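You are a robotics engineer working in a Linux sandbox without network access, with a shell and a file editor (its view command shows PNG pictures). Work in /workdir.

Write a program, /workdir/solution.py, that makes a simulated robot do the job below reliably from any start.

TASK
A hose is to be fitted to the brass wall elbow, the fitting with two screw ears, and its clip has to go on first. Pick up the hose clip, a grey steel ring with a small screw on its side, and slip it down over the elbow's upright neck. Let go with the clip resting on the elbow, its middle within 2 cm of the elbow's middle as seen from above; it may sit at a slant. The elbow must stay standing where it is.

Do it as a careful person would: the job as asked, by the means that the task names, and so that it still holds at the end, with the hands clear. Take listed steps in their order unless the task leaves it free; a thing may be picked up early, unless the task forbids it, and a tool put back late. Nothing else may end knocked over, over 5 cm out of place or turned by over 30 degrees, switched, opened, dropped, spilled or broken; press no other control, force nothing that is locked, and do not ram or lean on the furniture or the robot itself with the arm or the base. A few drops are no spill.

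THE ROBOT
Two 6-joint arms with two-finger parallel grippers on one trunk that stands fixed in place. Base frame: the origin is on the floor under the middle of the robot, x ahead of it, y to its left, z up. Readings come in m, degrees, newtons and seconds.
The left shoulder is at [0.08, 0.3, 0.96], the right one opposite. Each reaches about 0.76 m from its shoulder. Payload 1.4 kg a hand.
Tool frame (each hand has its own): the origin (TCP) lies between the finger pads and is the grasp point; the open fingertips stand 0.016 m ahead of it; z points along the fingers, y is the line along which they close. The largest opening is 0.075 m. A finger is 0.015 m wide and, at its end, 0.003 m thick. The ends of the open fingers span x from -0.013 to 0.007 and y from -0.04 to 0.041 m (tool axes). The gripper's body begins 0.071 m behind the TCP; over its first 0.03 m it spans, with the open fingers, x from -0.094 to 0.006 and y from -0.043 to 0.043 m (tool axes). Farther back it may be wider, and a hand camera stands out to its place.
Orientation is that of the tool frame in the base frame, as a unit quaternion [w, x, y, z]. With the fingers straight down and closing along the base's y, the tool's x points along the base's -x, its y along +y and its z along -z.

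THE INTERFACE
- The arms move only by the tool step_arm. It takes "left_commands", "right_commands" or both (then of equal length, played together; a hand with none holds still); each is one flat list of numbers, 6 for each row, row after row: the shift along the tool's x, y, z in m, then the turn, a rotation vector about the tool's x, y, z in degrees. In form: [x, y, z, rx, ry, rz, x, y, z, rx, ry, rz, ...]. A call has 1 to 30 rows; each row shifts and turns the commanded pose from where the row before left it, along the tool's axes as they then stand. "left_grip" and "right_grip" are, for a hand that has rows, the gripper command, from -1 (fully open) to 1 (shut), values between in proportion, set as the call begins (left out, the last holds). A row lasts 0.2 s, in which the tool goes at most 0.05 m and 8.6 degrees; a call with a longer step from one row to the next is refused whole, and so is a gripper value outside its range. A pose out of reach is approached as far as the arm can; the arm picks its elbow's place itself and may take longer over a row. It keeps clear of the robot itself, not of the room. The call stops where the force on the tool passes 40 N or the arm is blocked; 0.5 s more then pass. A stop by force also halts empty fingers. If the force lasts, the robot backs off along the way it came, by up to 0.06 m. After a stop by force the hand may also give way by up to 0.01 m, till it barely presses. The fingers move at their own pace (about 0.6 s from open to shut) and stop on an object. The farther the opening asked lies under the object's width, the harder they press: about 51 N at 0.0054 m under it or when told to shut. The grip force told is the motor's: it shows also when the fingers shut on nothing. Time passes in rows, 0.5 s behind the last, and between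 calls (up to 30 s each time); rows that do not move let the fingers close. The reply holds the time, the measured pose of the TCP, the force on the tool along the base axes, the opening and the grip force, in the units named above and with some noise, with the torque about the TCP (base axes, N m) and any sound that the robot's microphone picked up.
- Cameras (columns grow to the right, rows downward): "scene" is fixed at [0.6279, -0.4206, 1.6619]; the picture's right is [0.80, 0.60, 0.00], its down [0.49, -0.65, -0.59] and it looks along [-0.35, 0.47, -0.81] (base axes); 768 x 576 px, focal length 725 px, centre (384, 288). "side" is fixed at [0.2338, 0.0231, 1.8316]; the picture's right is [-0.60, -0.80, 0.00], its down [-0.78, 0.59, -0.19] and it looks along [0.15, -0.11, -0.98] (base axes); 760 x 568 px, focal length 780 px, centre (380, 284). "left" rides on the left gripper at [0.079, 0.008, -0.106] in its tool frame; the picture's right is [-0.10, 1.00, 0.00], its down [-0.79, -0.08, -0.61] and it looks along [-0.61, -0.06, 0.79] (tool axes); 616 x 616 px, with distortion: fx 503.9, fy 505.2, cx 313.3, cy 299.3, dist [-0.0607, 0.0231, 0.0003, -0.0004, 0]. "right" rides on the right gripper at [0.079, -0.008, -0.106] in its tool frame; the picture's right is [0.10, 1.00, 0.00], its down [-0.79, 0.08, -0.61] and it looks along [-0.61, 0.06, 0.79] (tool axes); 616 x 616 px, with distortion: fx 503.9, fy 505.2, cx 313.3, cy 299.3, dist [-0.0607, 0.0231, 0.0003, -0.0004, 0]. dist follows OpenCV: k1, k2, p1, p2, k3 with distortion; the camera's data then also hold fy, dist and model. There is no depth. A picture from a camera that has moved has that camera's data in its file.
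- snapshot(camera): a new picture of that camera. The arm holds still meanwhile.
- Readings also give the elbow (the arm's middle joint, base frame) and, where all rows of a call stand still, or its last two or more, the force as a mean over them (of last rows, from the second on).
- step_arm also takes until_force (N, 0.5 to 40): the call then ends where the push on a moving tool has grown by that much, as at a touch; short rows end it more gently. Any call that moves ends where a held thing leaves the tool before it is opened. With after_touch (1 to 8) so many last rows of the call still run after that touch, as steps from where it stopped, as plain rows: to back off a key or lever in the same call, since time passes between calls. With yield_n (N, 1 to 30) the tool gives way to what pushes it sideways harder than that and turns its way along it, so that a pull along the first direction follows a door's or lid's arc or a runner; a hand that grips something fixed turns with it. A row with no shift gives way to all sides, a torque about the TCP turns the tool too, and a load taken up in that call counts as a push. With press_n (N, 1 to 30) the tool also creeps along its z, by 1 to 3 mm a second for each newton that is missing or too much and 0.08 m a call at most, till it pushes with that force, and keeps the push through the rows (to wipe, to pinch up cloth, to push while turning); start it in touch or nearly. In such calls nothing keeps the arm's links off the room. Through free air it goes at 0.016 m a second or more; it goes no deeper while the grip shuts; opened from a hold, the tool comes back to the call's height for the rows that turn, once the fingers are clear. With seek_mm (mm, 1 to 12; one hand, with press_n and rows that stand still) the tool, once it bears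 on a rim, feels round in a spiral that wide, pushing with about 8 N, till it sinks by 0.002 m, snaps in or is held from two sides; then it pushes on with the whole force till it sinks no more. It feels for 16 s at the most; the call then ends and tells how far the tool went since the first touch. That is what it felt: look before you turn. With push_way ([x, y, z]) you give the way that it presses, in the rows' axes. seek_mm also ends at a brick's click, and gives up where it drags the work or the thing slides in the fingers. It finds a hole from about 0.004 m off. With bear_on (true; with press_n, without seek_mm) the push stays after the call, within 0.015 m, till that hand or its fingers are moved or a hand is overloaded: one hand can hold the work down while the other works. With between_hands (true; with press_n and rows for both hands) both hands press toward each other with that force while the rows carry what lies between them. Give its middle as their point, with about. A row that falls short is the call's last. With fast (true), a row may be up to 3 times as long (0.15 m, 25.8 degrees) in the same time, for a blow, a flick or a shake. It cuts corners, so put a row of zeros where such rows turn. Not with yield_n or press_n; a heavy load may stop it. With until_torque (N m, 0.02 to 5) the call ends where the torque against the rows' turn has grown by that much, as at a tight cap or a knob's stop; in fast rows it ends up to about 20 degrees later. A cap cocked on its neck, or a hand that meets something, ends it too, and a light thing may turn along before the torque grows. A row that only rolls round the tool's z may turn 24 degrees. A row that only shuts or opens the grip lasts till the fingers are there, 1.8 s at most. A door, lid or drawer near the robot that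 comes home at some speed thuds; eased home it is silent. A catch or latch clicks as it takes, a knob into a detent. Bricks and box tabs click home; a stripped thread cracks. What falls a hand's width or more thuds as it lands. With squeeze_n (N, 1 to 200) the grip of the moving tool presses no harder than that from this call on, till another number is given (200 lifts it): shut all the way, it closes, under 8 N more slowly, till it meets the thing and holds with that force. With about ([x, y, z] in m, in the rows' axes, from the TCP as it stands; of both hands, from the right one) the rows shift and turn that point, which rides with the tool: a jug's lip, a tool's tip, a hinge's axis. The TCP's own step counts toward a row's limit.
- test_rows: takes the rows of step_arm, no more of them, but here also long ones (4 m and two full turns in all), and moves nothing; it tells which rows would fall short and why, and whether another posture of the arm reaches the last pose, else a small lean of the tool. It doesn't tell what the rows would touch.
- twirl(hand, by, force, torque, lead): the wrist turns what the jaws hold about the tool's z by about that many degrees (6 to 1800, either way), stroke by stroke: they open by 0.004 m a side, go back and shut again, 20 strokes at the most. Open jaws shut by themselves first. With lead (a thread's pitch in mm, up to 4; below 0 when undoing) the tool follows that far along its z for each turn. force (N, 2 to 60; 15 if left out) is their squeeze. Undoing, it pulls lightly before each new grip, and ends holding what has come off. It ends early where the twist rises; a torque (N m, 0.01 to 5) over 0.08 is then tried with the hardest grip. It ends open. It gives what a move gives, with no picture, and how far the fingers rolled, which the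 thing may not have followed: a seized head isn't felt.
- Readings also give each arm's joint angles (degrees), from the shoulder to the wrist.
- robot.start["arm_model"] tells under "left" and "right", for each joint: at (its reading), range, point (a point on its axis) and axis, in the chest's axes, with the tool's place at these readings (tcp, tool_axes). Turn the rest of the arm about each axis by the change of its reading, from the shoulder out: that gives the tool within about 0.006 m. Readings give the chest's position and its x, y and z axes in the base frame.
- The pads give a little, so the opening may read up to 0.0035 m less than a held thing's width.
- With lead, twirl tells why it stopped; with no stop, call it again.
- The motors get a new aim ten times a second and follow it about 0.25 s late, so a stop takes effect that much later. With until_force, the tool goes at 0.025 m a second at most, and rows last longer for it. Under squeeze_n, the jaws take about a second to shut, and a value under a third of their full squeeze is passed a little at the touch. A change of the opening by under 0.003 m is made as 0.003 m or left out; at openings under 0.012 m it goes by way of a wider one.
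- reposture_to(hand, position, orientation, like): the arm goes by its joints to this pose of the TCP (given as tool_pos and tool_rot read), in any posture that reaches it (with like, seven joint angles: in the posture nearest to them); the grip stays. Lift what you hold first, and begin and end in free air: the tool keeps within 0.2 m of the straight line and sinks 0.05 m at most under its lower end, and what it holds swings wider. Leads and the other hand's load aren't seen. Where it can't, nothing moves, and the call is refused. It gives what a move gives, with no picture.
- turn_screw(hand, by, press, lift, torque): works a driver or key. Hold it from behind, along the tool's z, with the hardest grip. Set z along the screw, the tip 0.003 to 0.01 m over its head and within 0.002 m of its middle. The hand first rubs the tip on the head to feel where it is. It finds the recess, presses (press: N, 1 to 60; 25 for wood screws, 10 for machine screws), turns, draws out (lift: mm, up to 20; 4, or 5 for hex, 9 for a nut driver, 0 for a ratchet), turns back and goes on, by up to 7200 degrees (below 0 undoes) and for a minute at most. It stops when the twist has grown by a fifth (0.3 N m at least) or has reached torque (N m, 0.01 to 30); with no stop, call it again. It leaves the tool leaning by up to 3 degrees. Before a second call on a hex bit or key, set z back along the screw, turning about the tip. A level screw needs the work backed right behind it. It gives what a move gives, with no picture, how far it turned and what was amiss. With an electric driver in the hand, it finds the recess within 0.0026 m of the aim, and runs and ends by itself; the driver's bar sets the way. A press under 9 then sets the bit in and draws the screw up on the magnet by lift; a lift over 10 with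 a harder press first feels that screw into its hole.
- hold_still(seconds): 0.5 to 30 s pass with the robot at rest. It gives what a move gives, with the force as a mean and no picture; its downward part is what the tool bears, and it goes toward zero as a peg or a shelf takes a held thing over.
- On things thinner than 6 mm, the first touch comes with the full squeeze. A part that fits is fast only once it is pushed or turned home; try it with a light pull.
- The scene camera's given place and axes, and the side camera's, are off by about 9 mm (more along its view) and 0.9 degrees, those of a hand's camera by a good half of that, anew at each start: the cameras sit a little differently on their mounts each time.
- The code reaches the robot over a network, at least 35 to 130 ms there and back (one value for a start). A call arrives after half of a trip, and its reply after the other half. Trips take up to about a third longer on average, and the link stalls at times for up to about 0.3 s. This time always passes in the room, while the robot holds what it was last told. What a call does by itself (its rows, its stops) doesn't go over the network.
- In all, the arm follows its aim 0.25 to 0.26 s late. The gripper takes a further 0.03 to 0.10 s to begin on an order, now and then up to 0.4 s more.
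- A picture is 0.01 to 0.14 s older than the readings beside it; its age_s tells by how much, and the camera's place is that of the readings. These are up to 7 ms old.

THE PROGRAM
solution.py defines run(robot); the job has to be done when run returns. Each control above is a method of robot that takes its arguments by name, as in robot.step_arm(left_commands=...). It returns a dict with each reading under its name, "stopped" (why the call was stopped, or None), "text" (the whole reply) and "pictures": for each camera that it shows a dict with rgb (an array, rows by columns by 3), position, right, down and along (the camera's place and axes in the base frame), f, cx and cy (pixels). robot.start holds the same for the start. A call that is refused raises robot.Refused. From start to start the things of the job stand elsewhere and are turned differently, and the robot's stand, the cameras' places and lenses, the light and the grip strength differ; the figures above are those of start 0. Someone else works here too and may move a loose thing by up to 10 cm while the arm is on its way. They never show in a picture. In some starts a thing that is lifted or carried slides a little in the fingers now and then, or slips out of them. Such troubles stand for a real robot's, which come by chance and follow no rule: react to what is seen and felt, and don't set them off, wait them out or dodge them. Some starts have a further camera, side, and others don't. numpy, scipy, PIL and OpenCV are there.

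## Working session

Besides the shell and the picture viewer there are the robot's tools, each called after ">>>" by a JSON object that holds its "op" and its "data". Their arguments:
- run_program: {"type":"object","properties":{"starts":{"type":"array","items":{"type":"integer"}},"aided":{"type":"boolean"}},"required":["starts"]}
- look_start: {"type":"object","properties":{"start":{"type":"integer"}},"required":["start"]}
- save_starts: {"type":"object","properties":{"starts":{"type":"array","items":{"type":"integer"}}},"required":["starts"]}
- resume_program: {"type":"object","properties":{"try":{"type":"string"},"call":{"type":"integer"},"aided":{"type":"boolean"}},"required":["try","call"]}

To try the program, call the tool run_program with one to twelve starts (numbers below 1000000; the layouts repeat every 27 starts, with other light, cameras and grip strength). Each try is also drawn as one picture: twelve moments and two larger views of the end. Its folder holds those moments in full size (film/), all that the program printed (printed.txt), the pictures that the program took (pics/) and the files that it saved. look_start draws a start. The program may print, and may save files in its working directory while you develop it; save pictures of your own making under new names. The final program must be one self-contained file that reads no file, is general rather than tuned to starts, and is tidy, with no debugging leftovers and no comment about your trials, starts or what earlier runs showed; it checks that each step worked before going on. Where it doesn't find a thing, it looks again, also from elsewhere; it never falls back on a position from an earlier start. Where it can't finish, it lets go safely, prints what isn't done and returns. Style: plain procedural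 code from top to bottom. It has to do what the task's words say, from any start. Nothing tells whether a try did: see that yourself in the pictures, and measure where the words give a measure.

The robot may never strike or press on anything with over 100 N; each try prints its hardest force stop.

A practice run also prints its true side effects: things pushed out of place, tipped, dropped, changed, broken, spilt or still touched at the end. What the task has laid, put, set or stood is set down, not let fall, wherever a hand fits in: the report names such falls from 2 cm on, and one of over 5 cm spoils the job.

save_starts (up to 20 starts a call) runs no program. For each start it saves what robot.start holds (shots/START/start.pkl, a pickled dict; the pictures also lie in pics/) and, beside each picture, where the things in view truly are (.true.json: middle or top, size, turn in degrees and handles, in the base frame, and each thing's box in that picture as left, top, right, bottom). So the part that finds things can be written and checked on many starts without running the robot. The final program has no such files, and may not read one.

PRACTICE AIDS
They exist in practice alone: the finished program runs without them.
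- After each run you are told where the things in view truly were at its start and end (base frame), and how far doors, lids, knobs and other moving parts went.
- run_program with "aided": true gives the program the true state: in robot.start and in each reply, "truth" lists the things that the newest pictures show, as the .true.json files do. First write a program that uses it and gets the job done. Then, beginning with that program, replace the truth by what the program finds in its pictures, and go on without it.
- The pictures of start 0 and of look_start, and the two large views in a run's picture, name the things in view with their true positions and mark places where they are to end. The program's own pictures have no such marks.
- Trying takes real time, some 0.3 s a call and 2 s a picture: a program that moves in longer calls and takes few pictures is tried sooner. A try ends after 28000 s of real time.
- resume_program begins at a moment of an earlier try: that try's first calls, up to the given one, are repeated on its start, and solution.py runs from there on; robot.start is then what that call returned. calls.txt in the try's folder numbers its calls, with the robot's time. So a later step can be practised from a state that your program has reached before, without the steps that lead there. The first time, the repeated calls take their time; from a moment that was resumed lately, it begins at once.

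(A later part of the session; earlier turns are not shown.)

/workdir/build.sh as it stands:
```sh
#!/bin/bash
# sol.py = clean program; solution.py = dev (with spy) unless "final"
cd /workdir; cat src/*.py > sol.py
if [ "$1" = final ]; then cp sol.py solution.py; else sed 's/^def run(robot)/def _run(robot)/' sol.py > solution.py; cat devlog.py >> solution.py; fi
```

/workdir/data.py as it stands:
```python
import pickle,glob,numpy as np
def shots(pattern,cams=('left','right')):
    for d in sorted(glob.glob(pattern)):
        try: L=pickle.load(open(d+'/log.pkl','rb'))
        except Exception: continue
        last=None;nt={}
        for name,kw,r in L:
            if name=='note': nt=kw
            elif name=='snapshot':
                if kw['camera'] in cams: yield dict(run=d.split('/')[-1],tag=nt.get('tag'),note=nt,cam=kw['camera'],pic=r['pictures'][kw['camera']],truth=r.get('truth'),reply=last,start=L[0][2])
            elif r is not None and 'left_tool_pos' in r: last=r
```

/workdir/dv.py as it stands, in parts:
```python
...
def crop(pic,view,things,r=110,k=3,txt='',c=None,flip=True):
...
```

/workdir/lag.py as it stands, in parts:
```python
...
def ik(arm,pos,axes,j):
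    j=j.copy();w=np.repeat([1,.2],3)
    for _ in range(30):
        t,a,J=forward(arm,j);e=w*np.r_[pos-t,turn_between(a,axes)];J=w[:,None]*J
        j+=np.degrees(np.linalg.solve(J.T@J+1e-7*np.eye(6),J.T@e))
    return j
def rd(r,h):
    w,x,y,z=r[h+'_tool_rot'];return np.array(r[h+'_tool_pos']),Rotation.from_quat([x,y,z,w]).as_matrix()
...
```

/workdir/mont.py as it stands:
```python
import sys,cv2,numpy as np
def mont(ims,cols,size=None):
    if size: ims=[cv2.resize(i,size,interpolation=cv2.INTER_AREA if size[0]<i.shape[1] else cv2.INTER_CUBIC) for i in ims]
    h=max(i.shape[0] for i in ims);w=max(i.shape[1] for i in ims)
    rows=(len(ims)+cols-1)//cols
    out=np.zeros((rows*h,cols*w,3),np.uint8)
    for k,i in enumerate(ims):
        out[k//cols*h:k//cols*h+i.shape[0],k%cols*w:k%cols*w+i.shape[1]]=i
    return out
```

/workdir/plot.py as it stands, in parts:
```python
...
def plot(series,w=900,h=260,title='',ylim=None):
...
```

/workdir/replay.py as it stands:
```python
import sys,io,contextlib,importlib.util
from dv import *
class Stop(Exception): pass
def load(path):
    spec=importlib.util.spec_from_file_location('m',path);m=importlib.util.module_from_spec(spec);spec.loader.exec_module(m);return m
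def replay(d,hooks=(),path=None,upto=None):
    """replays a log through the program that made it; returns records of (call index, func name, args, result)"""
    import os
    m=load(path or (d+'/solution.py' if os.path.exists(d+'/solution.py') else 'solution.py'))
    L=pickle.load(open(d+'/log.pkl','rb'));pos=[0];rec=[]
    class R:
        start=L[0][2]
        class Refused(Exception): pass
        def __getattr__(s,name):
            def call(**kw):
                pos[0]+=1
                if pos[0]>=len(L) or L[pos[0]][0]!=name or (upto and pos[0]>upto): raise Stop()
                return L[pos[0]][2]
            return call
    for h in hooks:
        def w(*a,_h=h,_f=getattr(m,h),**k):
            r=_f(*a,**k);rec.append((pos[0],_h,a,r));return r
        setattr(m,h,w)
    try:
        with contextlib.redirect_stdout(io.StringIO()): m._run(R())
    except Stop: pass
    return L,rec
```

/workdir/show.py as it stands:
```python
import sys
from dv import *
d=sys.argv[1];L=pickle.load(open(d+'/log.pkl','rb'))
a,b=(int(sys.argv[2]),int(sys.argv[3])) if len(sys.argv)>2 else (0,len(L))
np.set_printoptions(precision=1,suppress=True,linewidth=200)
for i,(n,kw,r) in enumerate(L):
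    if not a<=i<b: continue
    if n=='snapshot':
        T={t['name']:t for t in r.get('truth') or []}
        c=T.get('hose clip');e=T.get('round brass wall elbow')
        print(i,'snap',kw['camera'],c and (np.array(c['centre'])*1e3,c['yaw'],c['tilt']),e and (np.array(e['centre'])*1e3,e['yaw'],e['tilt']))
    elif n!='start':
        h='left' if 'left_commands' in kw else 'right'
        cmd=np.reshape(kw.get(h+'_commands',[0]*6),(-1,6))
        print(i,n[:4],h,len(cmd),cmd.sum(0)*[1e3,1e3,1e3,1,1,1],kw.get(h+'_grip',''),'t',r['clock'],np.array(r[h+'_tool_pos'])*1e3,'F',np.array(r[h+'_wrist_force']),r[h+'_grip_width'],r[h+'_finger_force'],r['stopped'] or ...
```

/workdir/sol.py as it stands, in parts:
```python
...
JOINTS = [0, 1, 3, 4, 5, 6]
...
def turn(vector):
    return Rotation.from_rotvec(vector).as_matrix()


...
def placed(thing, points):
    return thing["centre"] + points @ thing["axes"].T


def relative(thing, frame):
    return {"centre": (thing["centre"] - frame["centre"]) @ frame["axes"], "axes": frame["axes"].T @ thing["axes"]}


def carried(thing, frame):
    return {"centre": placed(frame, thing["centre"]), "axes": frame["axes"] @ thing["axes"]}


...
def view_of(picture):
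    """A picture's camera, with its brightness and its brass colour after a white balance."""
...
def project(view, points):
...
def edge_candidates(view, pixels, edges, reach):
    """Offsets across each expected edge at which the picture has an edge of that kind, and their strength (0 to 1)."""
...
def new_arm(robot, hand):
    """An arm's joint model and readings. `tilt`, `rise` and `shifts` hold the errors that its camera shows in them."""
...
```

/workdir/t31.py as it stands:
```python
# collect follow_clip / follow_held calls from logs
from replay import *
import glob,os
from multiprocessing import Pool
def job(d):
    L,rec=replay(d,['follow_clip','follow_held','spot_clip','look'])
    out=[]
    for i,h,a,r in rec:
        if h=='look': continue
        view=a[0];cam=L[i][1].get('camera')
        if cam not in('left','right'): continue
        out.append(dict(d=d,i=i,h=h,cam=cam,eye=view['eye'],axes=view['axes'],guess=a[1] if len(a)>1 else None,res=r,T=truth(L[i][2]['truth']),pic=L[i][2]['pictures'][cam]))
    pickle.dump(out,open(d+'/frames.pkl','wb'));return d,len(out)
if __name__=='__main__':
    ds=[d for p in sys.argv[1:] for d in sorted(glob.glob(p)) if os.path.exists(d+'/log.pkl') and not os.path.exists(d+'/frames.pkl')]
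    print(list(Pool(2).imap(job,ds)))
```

>>> {"op": "run_program", "data": {"starts": [16,5], "aided": true}}

```text
start 16: the program ran to its end; ended at 525 s after 368 calls; force stops 0; side effects: none; picture: runs/014_start16/film.png
truly, at the start (base frame, m): hose clip middle [0.567, -0.044, 0.906], turned 75.0 degrees; round brass wall elbow middle [0.623, 0.172, 0.917], turned 69.0 degrees; right door of the left cupboard middle [0.429, 0.251, 0.505], turned to 0.0 degrees (shut 0.0, open 108.0); tube tray middle [0.53, -0.66, 0.911], turned -90.0 degrees; left door of the right cupboard middle [0.429, -0.151, 0.505], turned to 0.0 degrees (shut 0.0, open 108.0); scale power key middle [0.735, -0.38, 0.947], slid to -0.0 (shut 0.0, open 0.002); long copper tube middle [0.572, -0.66, 0.912], turned -90.0 degrees
truly, at the end (base frame, m): hose clip middle [0.567, -0.044, 0.906], turned 75.0 degrees; round brass wall elbow middle [0.623, 0.172, 0.917], turned 69.0 degrees; copper slip coupling middle [0.718, 0.047, 0.909], turned -110.0 degrees; copper coupling middle [0.735, 0.071, 0.909], turned -176.0 degrees; copper coupling middle [0.689, -0.003, 0.909], turned -113.0 degrees; copper coupling middle [0.71, 0.02, 0.909], turned -109.0 degrees; copper coupling middle [0.757, 0.085, 0.909], turned -52.0 degrees; copper coupling middle [0.707, -0.009, 0.909], turned -111.0 degrees; copper slip coupling middle [0.738, 0.026, 0.909], turned 164.0 degrees; copper coupling middle [0.779, 0.096, 0.909], turned -153.0 degrees; copper coupling middle [0.735, 0.007, 0.909], turned 167.0 degrees; copper coupling middle [0.757, 0.044, 0.909], turned -49.0 degrees; copper coupling middle [0.701, -0.038, 0.909], turned -67.0 degrees; copper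 coupling middle [0.725, -0.016, 0.909], turned -112.0 degrees; copper coupling middle [0.77, 0.056, 0.909], turned -48.0 degrees; copper coupling middle [0.786, 0.074, 0.909], turned -63.0 degrees
truly, parts that move: right door of the left cupboard turns from 0 (shut) to 108 (open) degrees: 0 at the start, 0 to 0 on the way, 0 at the end; left door of the right cupboard turns from 0 (shut) to 108 (open) degrees: 0 at the start, 0 to 0 on the way, 0 at the end; scale power key slides from 0 (shut) to 2 (open) mm: -0 at the start, -0 to -0 on the way, -0 at the end

start 5: the program ran to its end; ended at 516 s after 368 calls; force stops 0; side effects: none; picture: runs/014_start5/film.png
truly, at the start (base frame, m): hose clip middle [0.653, -0.308, 0.906], turned -169.0 degrees; round brass wall elbow middle [0.591, -0.084, 0.917], turned -114.0 degrees; left door of the right cupboard middle [0.479, -0.201, 0.505], turned to 0.0 degrees (shut 0.0, open 108.0); right door of the left cupboard middle [0.479, 0.201, 0.505], turned to 0.0 degrees (shut 0.0, open 108.0); tee bin middle [0.785, 0.425, 0.926], turned -90.0 degrees; copper coupling middle [0.775, -0.144, 0.909], turned -90.0 degrees; scale power key middle [0.785, -0.43, 0.947], slid to -0.0 (shut 0.0, open 0.002); copper coupling middle [0.751, -0.088, 0.909], turned -67.0 degrees; copper coupling middle [0.773, -0.12, 0.909], turned 178.0 degrees; copper coupling middle [0.739, -0.053, 0.909], turned -113.0 degrees; copper coupling middle [0.81, -0.194, 0.909], turned -93.0 degrees; copper coupling middle [0.774, -0.097, 0.909], turned -90.0 degrees; copper coupling middle [0.797, -0.147, 0.909], turned -71.0 degrees; tare key middle [0.785, -0.475, 0.947], slid to -0.0 (shut 0.0, open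 0.002); copper coupling middle [0.757, -0.059, 0.909], turned -111.0 degrees; copper slip coupling middle [0.819, -0.167, 0.909], turned -163.0 degrees
truly, at the end (base frame, m): hose clip middle [0.653, -0.308, 0.906], turned -169.0 degrees; round brass wall elbow middle [0.591, -0.084, 0.917], turned -114.0 degrees; copper slip coupling middle [0.768, -0.003, 0.909], turned -110.0 degrees; copper coupling middle [0.785, 0.021, 0.909], turned -176.0 degrees; left door of the right cupboard middle [0.479, -0.201, 0.505], turned to 0.0 degrees (shut 0.0, open 108.0); copper coupling middle [0.739, -0.053, 0.909], turned -113.0 degrees; copper coupling middle [0.775, -0.144, 0.909], turned -90.0 degrees; copper coupling middle [0.76, -0.03, 0.909], turned -109.0 degrees; tee bin middle [0.785, 0.425, 0.926], turned -90.0 degrees; scale power key middle [0.785, -0.43, 0.947], slid to -0.0 (shut 0.0, open 0.002); copper coupling middle [0.751, -0.088, 0.909], turned -67.0 degrees; copper coupling middle [0.807, 0.035, 0.909], turned -52.0 degrees; copper coupling middle [0.773, -0.12, 0.909], turned 178.0 degrees; copper coupling middle [0.757, -0.059, 0.909], turned -111.0 degrees; short copper elbow middle [0.862, 0.232, 0.909], turned 16.0 degrees; copper coupling middle [0.81, -0.194, 0.909], turned -93.0 degrees
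truly, parts that move: left door of the right cupboard turns from 0 (shut) to 108 (open) degrees: 0 at the start, 0 to 0 on the way, 0 at the end; right door of the left cupboard turns from 0 (shut) to 108 (open) degrees: 0 at the start, 0 to 0 on the way, 0 at the end; scale power key slides from 0 (shut) to 2 (open) mm: -0 at the start, -0 to -0 on the way, -0 at the end; tare key slides from 0 (shut) to 2 (open) mm: -0 at the start, -0 to -0 on the way, -0 at the end
```

```bash
cd /workdir && ./build.sh && cat > t32.py <<'E'
from lag import *
from plot import *
E
sed -n 1,30p plot.py; python -c "import matplotlib" ; cat > t32.py <<'E'
from lag import *
def series(d,h='left'):
    L=pickle.load(open(d+'/log.pkl','rb'));rb=types.SimpleNamespace(start=L[0][2]);out=[]
    arm=new_arm(rb,h);p,R=rd(L[0][2],h)
    for i,(n,kw,r) in enumerate(L[1:],1):
        if n=='snapshot': continue
        for row in np.reshape(kw.get(h+'_commands',[]),(-1,6)):
            p=p+R@row[:3];R=R@turn(np.radians(row[3:]))
        jm=ik(arm,*rd(r,h),np.array(r[h+'_joint angles'])[JOINTS]);jc=ik(arm,p,R,jm)
        out.append(np.r_[i,n=='step_arm',r['clock'],jc,jm,rd(r,h)[0],p])
    return np.array(out)
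if __name__=='__main__':
    np.set_printoptions(precision=2,suppress=True,linewidth=200,floatmode='fixed',sign=' ')
    S=series(sys.argv[1])
    for k in range(2,90,4):
        b=S[k:k+4];a=S[k-1]
        print('cmd',(b[0,3:9]-a[3:9])[:4],'got',(b[0,9:15]-a[9:15])[:4],'lag',(b[0,3:9]-b[0,9:15])[:4],'creep',(b[3,9:15]-b[0,9:15])[:4],np.round(np.linalg.norm(b[1:,15:18]-b[:3,15:18],axis=1)*1e3,1))
E
OMP_NUM_THREADS=1 python t32.py runs/014_start16
```

```text
import numpy as np,cv2
def plot(series,w=900,h=260,title='',ylim=None):
    im=np.full((h,w,3),255,np.uint8)
    ally=np.concatenate([np.asarray(s[1],float) for s in series]);allx=np.concatenate([np.asarray(s[0],float) for s in series])
    y0,y1=ylim or (ally.min(),ally.max());x0,x1=allx.min(),allx.max()
    X=lambda x:int(45+(x-x0)/(x1-x0+1e-9)*(w-55));Y=lambda y:int(h-15-(y-y0)/(y1-y0+1e-9)*(h-30))
    for y in np.linspace(y0,y1,5):
        cv2.line(im,(45,Y(y)),(w,Y(y)),(220,220,220));cv2.putText(im,'%.2f'%y,(0,Y(y)+4),0,.4,(0,0,0))
    cols=[(255,0,0),(0,0,255),(0,150,0),(200,0,200),(0,150,200),(100,100,100)]
    for k,s in enumerate(series):
        P=[(X(x),Y(y)) for x,y in zip(s[0],s[1])]
        if len(s)<3: cv2.polylines(im,[np.array(P)],False,cols[k%6])
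        for p in P: cv2.circle(im,p,2,cols[k%6],-1)
    cv2.putText(im,title,(50,12),0,.45,(0,0,0))
    return im
cmd [-0.36 -1.43  3.02 -1.59] got [-0.15 -0.66  3.55 -1.42] lag [ 0.04 -0.84  1.06 -0.90] creep [-0.00 -0.04  0.13 -0.09] [ 0.20  0.00  0.00]
cmd [-0.01 -0.53  0.12  0.40] got [-0.04 -0.45  0.94 -0.38] lag [ 0.07 -0.87  0.11 -0.03] creep [-0.01  0.20 -0.39  0.30] [ 0.20  0.00  0.10]
cmd [ 0.06 -1.19  2.09 -0.90] got [ 0.06 -1.34  2.40 -0.81] lag [ 0.08 -0.91  0.19 -0.43] creep [-0.02 -0.12  0.26 -0.15] [ 0.30  0.00  0.20]
cmd [ 0.07 -0.07 -0.46  0.53] got [ 0.04  0.01 -0.04  0.03] lag [ 0.14 -0.88 -0.50  0.22] creep [-0.00  0.45 -1.04  0.59] [ 0.60  0.40  0.30]
cmd [ 0.63 -3.12  5.16 -2.05] got [ 0.48 -3.14  4.67 -1.56] lag [ 0.29 -1.30  1.03 -0.85] creep [ 0.04 -0.01  0.01 -0.00] [ 0.10  0.10  0.10]
cmd [-0.98  2.07 -3.83  1.76] got [-0.50  0.24 -2.13  0.69] lag [-0.23  0.53 -0.67  0.22] creep [-0.04  0.07 -0.16  0.08] [ 0.10  0.10  0.20]
cmd [ 0.16  2.06 -2.96  0.90] got [-0.01  1.66 -2.72  0.73] lag [-0.02  0.86 -0.76  0.30] creep [-0.01 -0.23  0.43 -0.34] [ 0.20  0.00  0.10]
cmd [ 0.02 -1.21  2.98 -1.77] got [ 0.08 -0.31  2.09 -1.16] lag [-0.06  0.18 -0.29  0.04] creep [ 0.01  0.16 -0.24  0.19] [ 0.30  0.00  0.10]
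cmd [-0.24  0.71 -1.29  0.58] got [-0.13  0.21 -0.39  0.18] lag [-0.17  0.52 -0.96  0.25] creep [ 0.02  0.13 -0.27  0.15] [ 0.00  0.10  0.10]
cmd [ 0.03 -0.18  1.38 -1.20] got [-0.06 -0.15  0.30 -0.38] lag [-0.10  0.36  0.39 -0.71] creep [ 0.00  0.03 -0.03  0.02] [ 0.20  0.00  0.20]
cmd [ 0.06  0.61 -1.33  0.73] got [-0.01  0.44 -0.73  0.17] lag [-0.04  0.50 -0.19 -0.17] creep [-0.01 -0.01 -0.02 -0.00] [ 0.10  0.10  0.10]
cmd [-0.03  0.71 -1.99  1.28] got [ 0.01  0.56 -1.58  0.80] lag [-0.07  0.65 -0.57  0.31] creep [ 0.00 -0.20  0.40 -0.30] [ 0.10  0.00  0.10]
cmd [ 0.33 -0.91  1.99 -1.08] got [ 0.15 -0.01  0.98 -0.28] lag [ 0.10 -0.05  0.05 -0.19] creep [-0.02  0.09 -0.09  0.11] [ 0.40  0.00  0.10]
cmd [-0.02 -2.19  4.18 -1.99] got [ 0.06 -1.28  4.06 -1.90] lag [ 0.05 -1.05  0.26 -0.39] creep [-0.01  0.18 -0.33  0.27] [ 0.50  0.10  0.10]
cmd [-0.33  0.22 -2.11  1.90] got [-0.22 -0.13 -1.38  1.14] lag [-0.05 -0.88 -0.14  0.09] creep [-0.04 -0.04 -0.03 -0.06] [ 0.20  0.10  0.40]
cmd [-0.22  2.43 -5.03  2.61] got [-0.07  0.73 -4.56  2.38] lag [-0.15  0.85 -0.58  0.38] creep [-0.03  0.11 -0.22  0.12] [ 0.20  0.00  0.10]
cmd [ 0.18 -0.44  2.00 -1.56] got [ 0.08  0.10  0.86 -0.71] lag [-0.03  0.20  0.79 -0.60] creep [-0.01  0.12 -0.15  0.14] [ 0.30  0.10  0.10]
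cmd [ 0.14  2.06 -3.76  1.70] got [ 0.07  1.61 -2.44  0.82] lag [ 0.05  0.53 -0.39  0.14] creep [ 0.01  0.13 -0.30  0.17] [ 0.20  0.00  0.10]
cmd [-0.55 -3.36  6.71 -3.35] got [-0.23 -1.69  6.19 -2.69] lag [-0.28 -1.27  0.42 -0.68] creep [-0.03  0.02 -0.05  0.06] [ 0.20  0.10  0.10]
cmd [ 0.18  3.30 -7.14  3.84] got [ 0.02  1.02 -5.92  2.61] lag [-0.08  0.99 -0.75  0.50] creep [-0.04  0.05 -0.11  0.05] [ 0.10  0.10  0.00]
cmd [-0.33 -1.29  4.87 -3.58] got [-0.18 -0.29  3.51 -2.27] lag [-0.19 -0.05  0.72 -0.86] creep [-0.03 -0.10  0.26 -0.16] [ 0.10  0.10  0.10]
cmd [ 0.69 -1.19  1.24 -0.06] got [ 0.31 -0.02  0.62  0.02] lag [ 0.22 -1.12  1.08 -0.78] creep [ 0.02 -0.11  0.23 -0.12] [ 0.10  0.10  0.10]Traceback (most recent call last):
  File "<string>", line 1, in <module>
    import matplotlib
ModuleNotFoundError: No module named 'matplotlib'
```

```bash
cd /workdir && cat > t33.py <<'E'
from t32 import *
from plot import plot
ims=[]
for d in ('runs/014_start16','runs/014_start5'):
    S=series(d);row=[]
    idx=[k for k in range(1,len(S)-3) if S[k,1] and not S[k+1,1] and not S[k-1,1]]
    for j in range(4):
        ser=[]
        for part in (idx[:44],idx[44:]):
            x=[S[k,3+j]-S[k-1,9+j] for k in part];y=[S[k+3,3+j]-S[k+3,9+j] for k in part]
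            ser.append((np.clip(x,-4,4) if j else np.clip(x,-1,1),y,1))
        row.append(plot(ser,w=400,h=300,title=f'{d[-7:]} j{j}  lag after vs lag+cmd'))
    ims.append(np.hstack(row))
cv2.imwrite('v/a.png',np.vstack(ims))
E
OMP_NUM_THREADS=1 python t33.py
```

```text
(no output)
```

View /workdir/v/a.png

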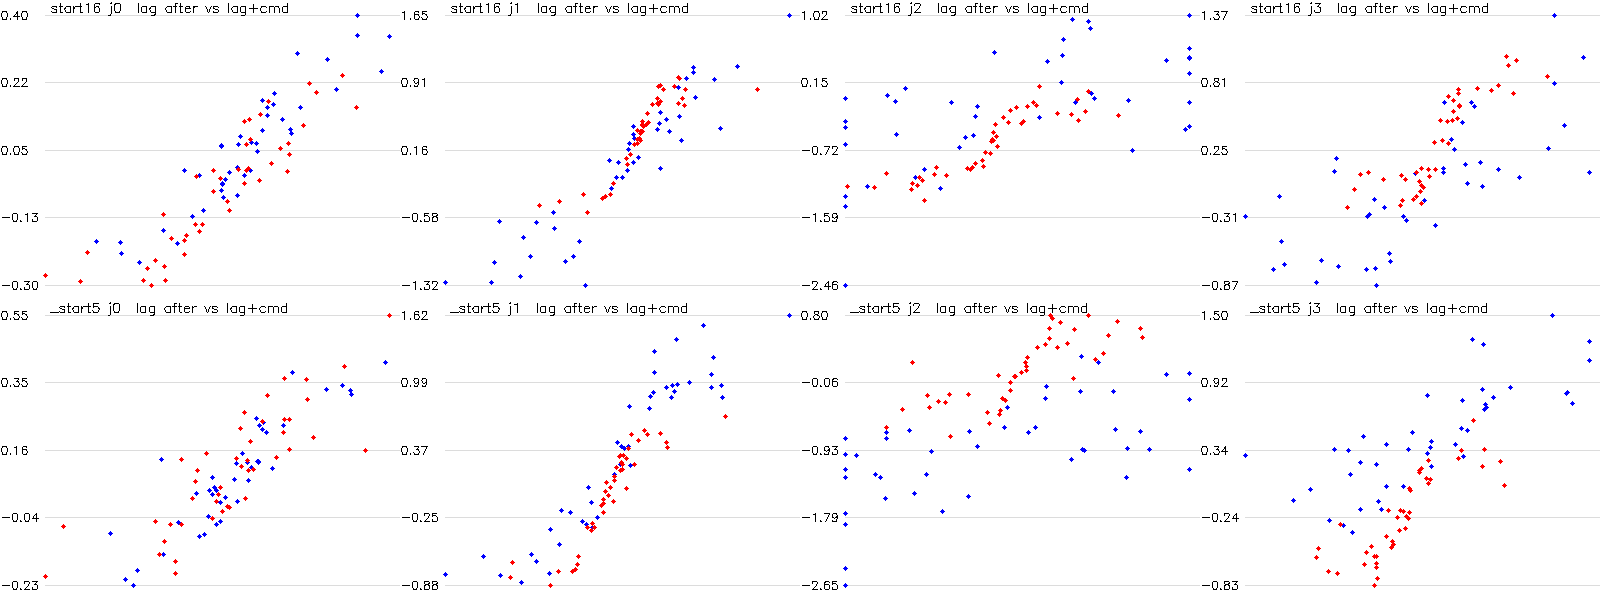

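```bash
cd /workdir; OMP_NUM_THREADS=1 python show.py runs/013_start23 25 36 | cut -c1-150; cat > t34.py <<'E'
from dv import *
import glob,sys
np.set_printoptions(precision=1,suppress=True,linewidth=200,floatmode='fixed',sign=' ')
for d in sorted(glob.glob(sys.argv[1])):
    try: F=pickle.load(open(d+'/frames.pkl','rb'))
    except: continue
    out=[]
    for f in F:
        if f['h']=='follow_held':
            g,r=f['guess'],f['res']
            if not r: out.append(f"{f['i']}:lost");continue
            dp=f['axes']@(r['centre']-g['centre'])*1e3;da=np.degrees(f['axes']@np.cross(g['axes'][:,2],r['axes'][:,2]))
            if np.linalg.norm(dp)>2 or np.linalg.norm(da)>2.5: out.append(f"{f['i']}:{dp}mm {np.linalg.norm(da):.0f}deg s{r['score']:.2f} tilt{f['T'].get('tilt')}")
    print(d[5:],' | '.join(out))
E
OMP_NUM_THREADS=1 python t34.py 'runs/01[23]_*'
```

```text
25 step right 1 [2.4 1.  3.1 0.  0.  0. ]  t 38.5 [ 556.9 -212.6  920.2] F [1.  0.7 1.5] 0.064 0.1 
26 snap right (array([ 559., -213.,  906.]), 10.0, 0) (array([433.,  47., 917.]), 132.0, 0)
27 step right 3 [0. 0. 0. 0. 0. 0.] 1.0 t 40.7 [ 556.6 -212.8  919. ] F [ 0.3 -0.2  0.3] 0.0482 21.2 
28 hold right 1 [0. 0. 0. 0. 0. 0.]  t 42.1 [ 556.6 -212.8  918.9] F [0.7 0.4 1.6] 0.0482 21.3 
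29 snap right (array([ 559., -212.,  906.]), 10.0, 0) (array([433.,  47., 917.]), 132.0, 0)
30 step right 6 [  5.8  -4.  -67.7   0.    0.    0. ]  t 44.1 [ 527.9 -218.7  966.6] F [ 1.9  1.2 -2.1] 0.0482 20.5 
31 step right 2 [  1.6  -0.8 -14.7   0.    0.    0. ]  t 45.1 [ 521.3 -220.   979.8] F [ 0.1  1.4 -3.4] 0.0482 21.0 
32 snap right (array([ 524., -219.,  964.]), 10.0, 2) (array([433.,  47., 917.]), 132.0, 0)
33 step right 14 [-33.7 262.8 -17.2 -10.7  -1.4 -27. ]  t 47.7 [462.  -74.3 993.4] F [-0.9 -1.4 -1.1] 0.0327 0.0 stopped in row 9 (right hand): the he
34 step right 3 [-22.4  -9.4  20.2   0.6   0.8   2.4]  t 49.0 [490.9 -68.7 986.9] F [-12.   -5.9  -5. ] 0.0092 0.0 
35 step right 3 [ 5.9  2.5 35.6  0.   0.   0. ]  t 50.2 [497.5 -65.4 955.4] F [1.5 0.1 1.9] 0.0 46.0 
012_start10 38:[ 0.6 -0.1 -2.2]mm 1deg s0.37 tilt1
012_start11 39:[-0.7  0.2 -2.3]mm 1deg s0.49 tilt1
012_start12 27:[ 1.4 -3.6  0.4]mm 1deg s0.39 tilt0
012_start13 
012_start14 27:[-1.9 -4.6 -0.8]mm 1deg s0.55 tilt0
012_start4 
012_start6 66:[ 0.3 -0.1  0.2]mm 4deg s0.48 tilt3 | 70:[ 0.0 -0.7  2.0]mm 2deg s0.32 tilt3
012_start7 28:[ 1.3  0.1  2.2]mm 0deg s0.65 tilt0
012_start8 32:[-3.4 -0.1 -1.0]mm 1deg s0.49 tilt0 | 66:[-0.1  1.9  2.7]mm 1deg s0.43 tilt1 | 76:[ 0.9 -0.1  1.6]mm 3deg s0.35 tilt2 | 78:[-0.5 -0.5  2.4]mm 1deg s0.55 tilt3
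012_start9 33:[-3.3  0.6  0.0]mm 0deg s0.65 tilt0
013_start15 
013_start16 60:[-6.0  1.5  0.7]mm 1deg s0.42 tilt0 | 69:[ 0.5 -1.2 -8.8]mm 2deg s0.36 tilt2 | 71:[-1.0  1.3 10.7]mm 2deg s0.49 tilt3 | 73:[ 0.5 -0.3 -3.0]mm 1deg s0.39 tilt3 | 81:[-0.3  0.2  2.4]mm 1deg s0.45 tilt3 | 89:[ 0.6  0.4 -2.7]mm 1deg s0.40 tilt3 | 93:[ 1.0  0.3 -3.0]mm 1deg s0.33 tilt3 | 95:[-0.8 -0.0  2.2]mm 0deg s0.39 tilt3 | 97:[ 0.9  0.1 -3.5]mm 0deg s0.35 tilt3 | 99:[ 0.4  0.5 -2.8]mm 1deg s0.30 tilt3 | 103:[-0.5  0.2  3.5]mm 0deg s0.34 tilt3 | 105:[-0.3 -0.6  2.2]mm 1deg s0.46 tilt3 | 111:[-0.7 -0.5  2.8]mm 1deg s0.51 tilt2 | 115:[-0.6 -0.0  2.6]mm 1deg s0.44 tilt3 | 127:[ 0.9  0.5 -5.3]mm 1deg s0.38 tilt4 | 129:[-0.6  0.3  5.3]mm 1deg s0.49 tilt4 | 139:[ 0.9  0.6 -2.5]mm 2deg s0.43 tilt3 | 141:[-0.4 -0.5  2.3]mm 1deg s0.48 tilt3 | 149:[ 1.0 -0.0 -1.8]mm 1deg s0.51 tilt3 | 177:[-0.0 -0.8  2.2]mm 2deg s0.41 tilt4
013_start17 
013_start18 58:[-0.3  1.8  6.1]mm 3deg s0.43 tilt18
013_start19 
013_start20 39:[ 0.6  2.0 -1.0]mm 0deg s0.57 tilt0
013_start21 
013_start22 
013_start23 32:[-0.5 -1.8  1.8]mm 1deg s0.63 tilt2 | 89:[-1.2 -0.2  3.2]mm 2deg s0.49 tilt1
013_start24 36:[ 1.2  0.4 -3.8]mm 1deg s0.35 tilt2 | 48:[-1.1 -0.2  4.0]mm 1deg s0.36 tilt4
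013_start25 
013_start26 40:[ 0.3  0.2  2.4]mm 0deg s0.40 tilt1
```

```bash
cd /workdir && cat > fr.py <<'E'
from dv import *
import glob,sys
def frames(pat,h=None):
    for d in sorted(glob.glob(pat)):
        try: F=pickle.load(open(d+'/frames.pkl','rb'))
        except FileNotFoundError: continue
        for f in F:
            if h is None or f['h']==h: yield f
def vw(f):
    v=view_of(f['pic']);v.update(eye=f['eye'],axes=f['axes'],doubt=(0.015,0.1));return v
if __name__=='__main__':
    ims=[]
    for a in sys.argv[1:]:
        d,i=a.split(':')
        f=[f for f in frames('runs/'+d) if f['i']==int(i) and f['res']][0]
        ims.append(crop(f['pic'],vw(f),[(clip_edges,f['res'])],r=100,k=2.6,txt=f"{a} {f['res']['score']:.2f}"))
    cv2.imwrite('v/a.png',mont(ims,3))
E
OMP_NUM_THREADS=1 python - <<'E'
from fr import *
for d in ('013_start24','012_start10','013_start26'):
    print(d,[(f['i'],round(1e3*np.linalg.norm(f['res']['centre']-f['eye']),1),round(f['res']['score'],2)) for f in frames('runs/'+d,'follow_held')])
E
OMP_NUM_THREADS=1 python fr.py 013_start24:33 013_start24:36 013_start24:42 013_start24:48 012_start10:38 013_start26:40
```

```text
013_start24 [(33, np.float64(137.7), np.float64(0.41)), (36, np.float64(133.7), np.float64(0.35)), (38, np.float64(133.8), np.float64(0.36)), (40, np.float64(133.9), np.float64(0.36)), (42, np.float64(134.1), np.float64(0.36)), (44, np.float64(133.4), np.float64(0.37)), (46, np.float64(134.1), np.float64(0.36)), (48, np.float64(138.4), np.float64(0.36)), (50, np.float64(138.6), np.float64(0.43)), (52, np.float64(138.5), np.float64(0.43)), (54, np.float64(138.9), np.float64(0.4)), (56, np.float64(138.9), np.float64(0.42)), (58, np.float64(139.1), np.float64(0.35))]
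012_start10 [(29, np.float64(139.0), np.float64(0.59)), (32, np.float64(139.4), np.float64(0.45)), (34, np.float64(139.7), np.float64(0.36)), (36, np.float64(139.9), np.float64(0.38)), (38, np.float64(137.6), np.float64(0.37)), (40, np.float64(139.2), np.float64(0.39)), (42, np.float64(139.9), np.float64(0.36)), (44, np.float64(139.2), np.float64(0.39)), (46, np.float64(139.1), np.float64(0.38)), (48, np.float64(139.2), np.float64(0.37))]
013_start26 [(33, np.float64(137.4), np.float64(0.46)), (36, np.float64(136.6), np.float64(0.41)), (38, np.float64(135.0), np.float64(0.38)), (40, np.float64(137.7), np.float64(0.4)), (42, np.float64(137.4), np.float64(0.4)), (44, np.float64(136.1), np.float64(0.4)), (46, np.float64(136.7), np.float64(0.42)), (48, np.float64(137.5), np.float64(0.42)), (50, np.float64(137.7), np.float64(0.42)), (52, np.float64(137.6), np.float64(0.43)), (54, np.float64(137.6), np.float64(0.42)), (56, np.float64(137.6), np.float64(0.43)), (58, np.float64(137.8), np.float64(0.4)), (60, np.float64(138.1), np.float64(0.41)), (62, np.float64(137.8), np.float64(0.35))]
```

View /workdir/v/a.png

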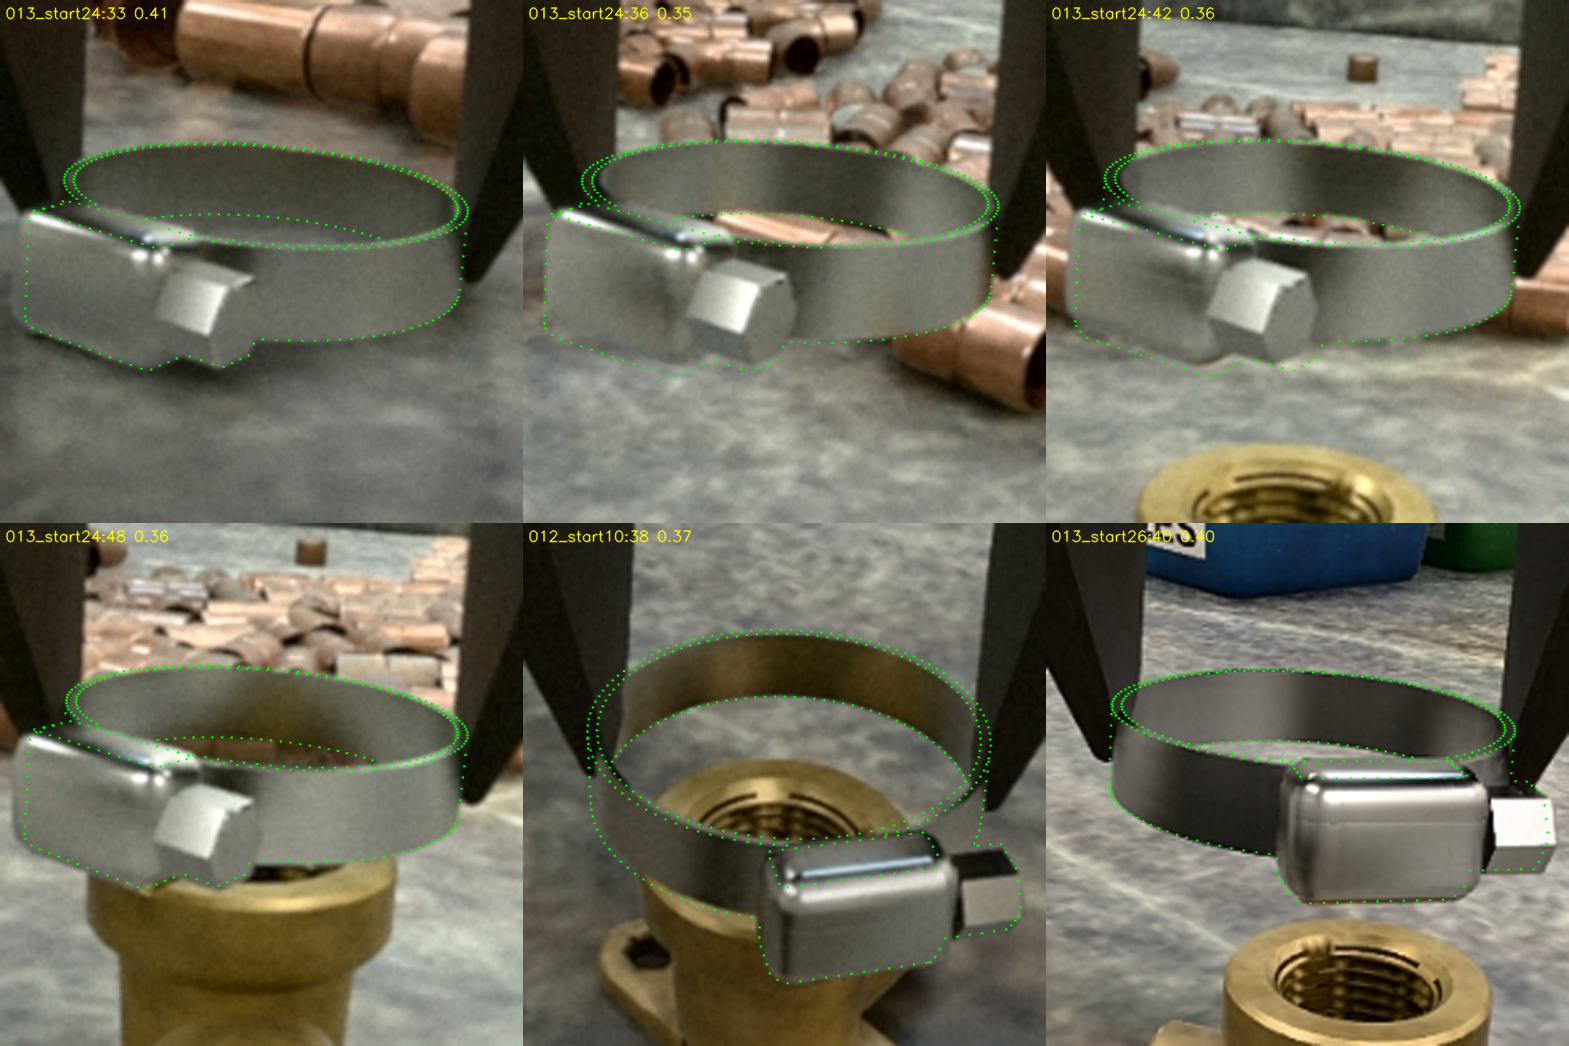

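```bash
cd /workdir && cat > t35.py <<'E'
# held frames in camera coordinates: per-frame fits from the median pose
from fr import *
import itertools,sol
np.set_printoptions(precision=1,suppress=True,linewidth=220,floatmode='fixed',sign=' ')
def cam(f): return {'centre':f['eye'],'axes':f['axes'].T}
def score_at(view,shape,t,width=0.7):
    edges=shape(lambda p:project(view,placed(t,p)));P=placed(t,edges[:,:3])
    o,s=edge_candidates(view,project(view,P),edges,2)
    return (s*np.exp(-.5*(o/width)**2)).max(1).mean()
if __name__=='__main__':
  for d in sorted(glob.glob(sys.argv[1])):
    F=list(frames(d));groups=[];
    for k,f in enumerate(F):
        if f['h']=='follow_held' and f['res']:
            if F[k-1]['h']!='follow_held': groups.append([[x for x in F[:k] if x['h']=='follow_clip'][-1]])
            groups[-1].append(f)
    for G in groups:
        if len(G)<6: continue
        G=G[:12];R=[relative(f['res'],cam(f)) for f in G];D=np.array([np.linalg.norm(r['centre']) for r in R]);m=np.median(D[1:])
        med=R[1+np.argmin(np.abs(D[1:]-m))]
        print(d[5:],(D-m)*1e3,'ratio',np.array([score_at(vw(f),clip_edges,f['res'])/score_at(vw(f),clip_edges,carried(med,cam(f))) for f in G[1:]]))
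E
OMP_NUM_THREADS=1 python t35.py 'runs/01[23]_*'
```

```text
012_start10 [ 0.9 -0.2  0.1  0.5  0.6 -1.6 -0.0  0.7 -0.0 -0.2  0.0] ratio [ 1.1  1.0  1.0  0.9  0.9  1.0  1.0  1.0  1.0  1.0]
012_start11 [-2.1 -1.7 -1.7  0.0  0.1 -2.3 -0.5  0.7  1.3  0.4 -1.2  0.0] ratio [ 1.1  1.2  1.0  1.0  1.0  1.0  1.0  1.0  1.0  1.1  1.0]
012_start12 [-1.2 -0.7  0.5  0.5  0.1 -0.2  0.0 -0.0 -0.0] ratio [ 1.1  1.1  1.0  1.0  1.0  1.0  1.1  1.2]
012_start13 [ 0.7 -0.1  0.2 -0.0 -0.1 -0.2 -0.2  0.0  0.2  0.3  0.4] ratio [ 1.1  1.0  1.0  1.0  1.0  1.0  1.0  1.0  1.0  1.1]
012_start14 [ 0.1 -0.2 -0.3 -0.1 -0.1 -0.2  0.0  0.1  0.0  0.2  0.1  0.2] ratio [ 1.1  1.0  1.0  1.1  1.0  1.0  1.0  1.0  1.0  1.0  1.0]
012_start4 [-0.0 -0.1  0.1 -0.1 -0.1 -0.2  0.1 -0.0  0.0  0.1  0.1  0.1] ratio [ 1.0  1.0  1.0  1.0  1.0  1.0  1.0  1.0  1.0  1.0  1.0]
012_start6 [-1.8 -0.9 -0.8 -0.8 -0.9  1.1  0.0  0.2  0.0  0.1 -0.1  1.5] ratio [ 3.5  3.4  1.4  1.3  1.1  1.0  1.0  1.0  1.0  1.1  1.3]
012_start7 [-1.9  0.0  0.2 -0.1 -0.2  0.0  0.0 -0.2 -0.4  0.1 -0.1  0.0] ratio [ 1.1  1.1  1.0  1.0  1.0  1.0  1.0  1.0  1.0  1.0  1.0]
012_start8 [-4.3 -4.1 -2.8 -0.1  0.0 -0.2  0.1  0.3  1.7  4.0] ratio [ 11.1   5.2   1.0   1.0   1.0   1.0   1.0   0.7   1.1]
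012_start9 [-0.1 -0.1  0.1 -0.2 -0.5  0.2  0.0  0.1  0.0  0.1 -0.2 -0.3] ratio [ 1.1  1.0  1.0  1.0  1.0  1.0  1.0  1.0  1.0  1.0  1.0]
013_start16 [-0.3  0.0  0.8  0.7  0.2 -9.0  1.7 -1.0 -1.5 -1.0 -0.1  1.8] ratio [ 1.0  1.2  1.2  1.2  0.9  2.4  2.3  2.7  3.5  3.1  3.2]
013_start17 [-0.4  0.0  0.3  0.4  0.5 -0.1 -0.0  0.0 -0.1  0.3 -0.2 -0.1] ratio [ 1.0  1.0  1.0  1.0  1.0  1.0  1.0  1.0  1.0  1.0  1.0]
013_start18 [ 0.1  0.2 -0.1 -0.0 -0.2 -0.1 -0.1  0.0  0.2  0.3  0.1  0.3] ratio [ 1.0  1.0  1.0  1.0  1.0  1.0  1.0  1.0  1.0  1.0  1.0]
013_start19 [ 0.2 -0.3  0.0  0.0  0.0 -0.1  0.1  0.0 -0.2 -0.0 -0.1  0.0] ratio [ 1.0  1.0  1.0  1.0  1.0  1.0  1.0  1.0  1.0  1.0  1.0]
013_start20 [ 1.2 -0.4  0.3 -0.3 -0.4 -0.2 -0.1  0.0  0.1  0.0  0.0  0.1] ratio [ 1.1  1.0  1.0  1.0  1.0  1.0  1.0  1.0  1.1  1.1  1.1]
013_start21 [-0.4 -0.4  0.2 -0.2 -0.0  0.0 -0.0 -0.1  0.1  0.2  0.1] ratio [ 1.0  1.0  1.0  1.0  1.0  1.0  1.0  1.0  1.0  1.1]
013_start22 [ 0.5 -0.3 -0.3  0.1 -0.2 -0.1  0.0  0.0 -0.0  1.8  1.3  2.0] ratio [ 1.0  1.1  1.0  1.0  1.0  1.0  1.0  1.0  0.9  0.9  0.9]
013_start23 [ 0.4  0.6 -0.6 -1.2 -1.4 -1.1 -1.0  2.3  2.5  3.1  2.9] ratio [ 1.0  1.0  1.1  1.1  1.0  1.1  1.1  1.1  1.0  1.3]
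013_start24 [ 2.5  3.5 -0.5 -0.3 -0.2 -0.1 -0.8  0.0  4.3  4.4  4.4  4.8] ratio [ 1.2  1.0  1.0  1.0  1.0  1.0  1.0  1.1  1.2  1.2  1.2]
013_start25 [-0.6 -0.2  0.0  0.0  0.0 -0.0 -0.1  0.0  0.1  0.0 -0.0 -0.1] ratio [ 1.0  1.0  1.0  1.0  1.0  1.0  1.0  1.0  1.0  1.0  1.0]
013_start26 [-0.2 -0.0 -0.8 -2.4  0.3  0.0 -1.3 -0.7  0.1  0.3  0.2  0.1] ratio [ 1.2  1.1  1.0  1.0  1.0  1.1  1.1  1.1  1.1  1.1  1.1]
```

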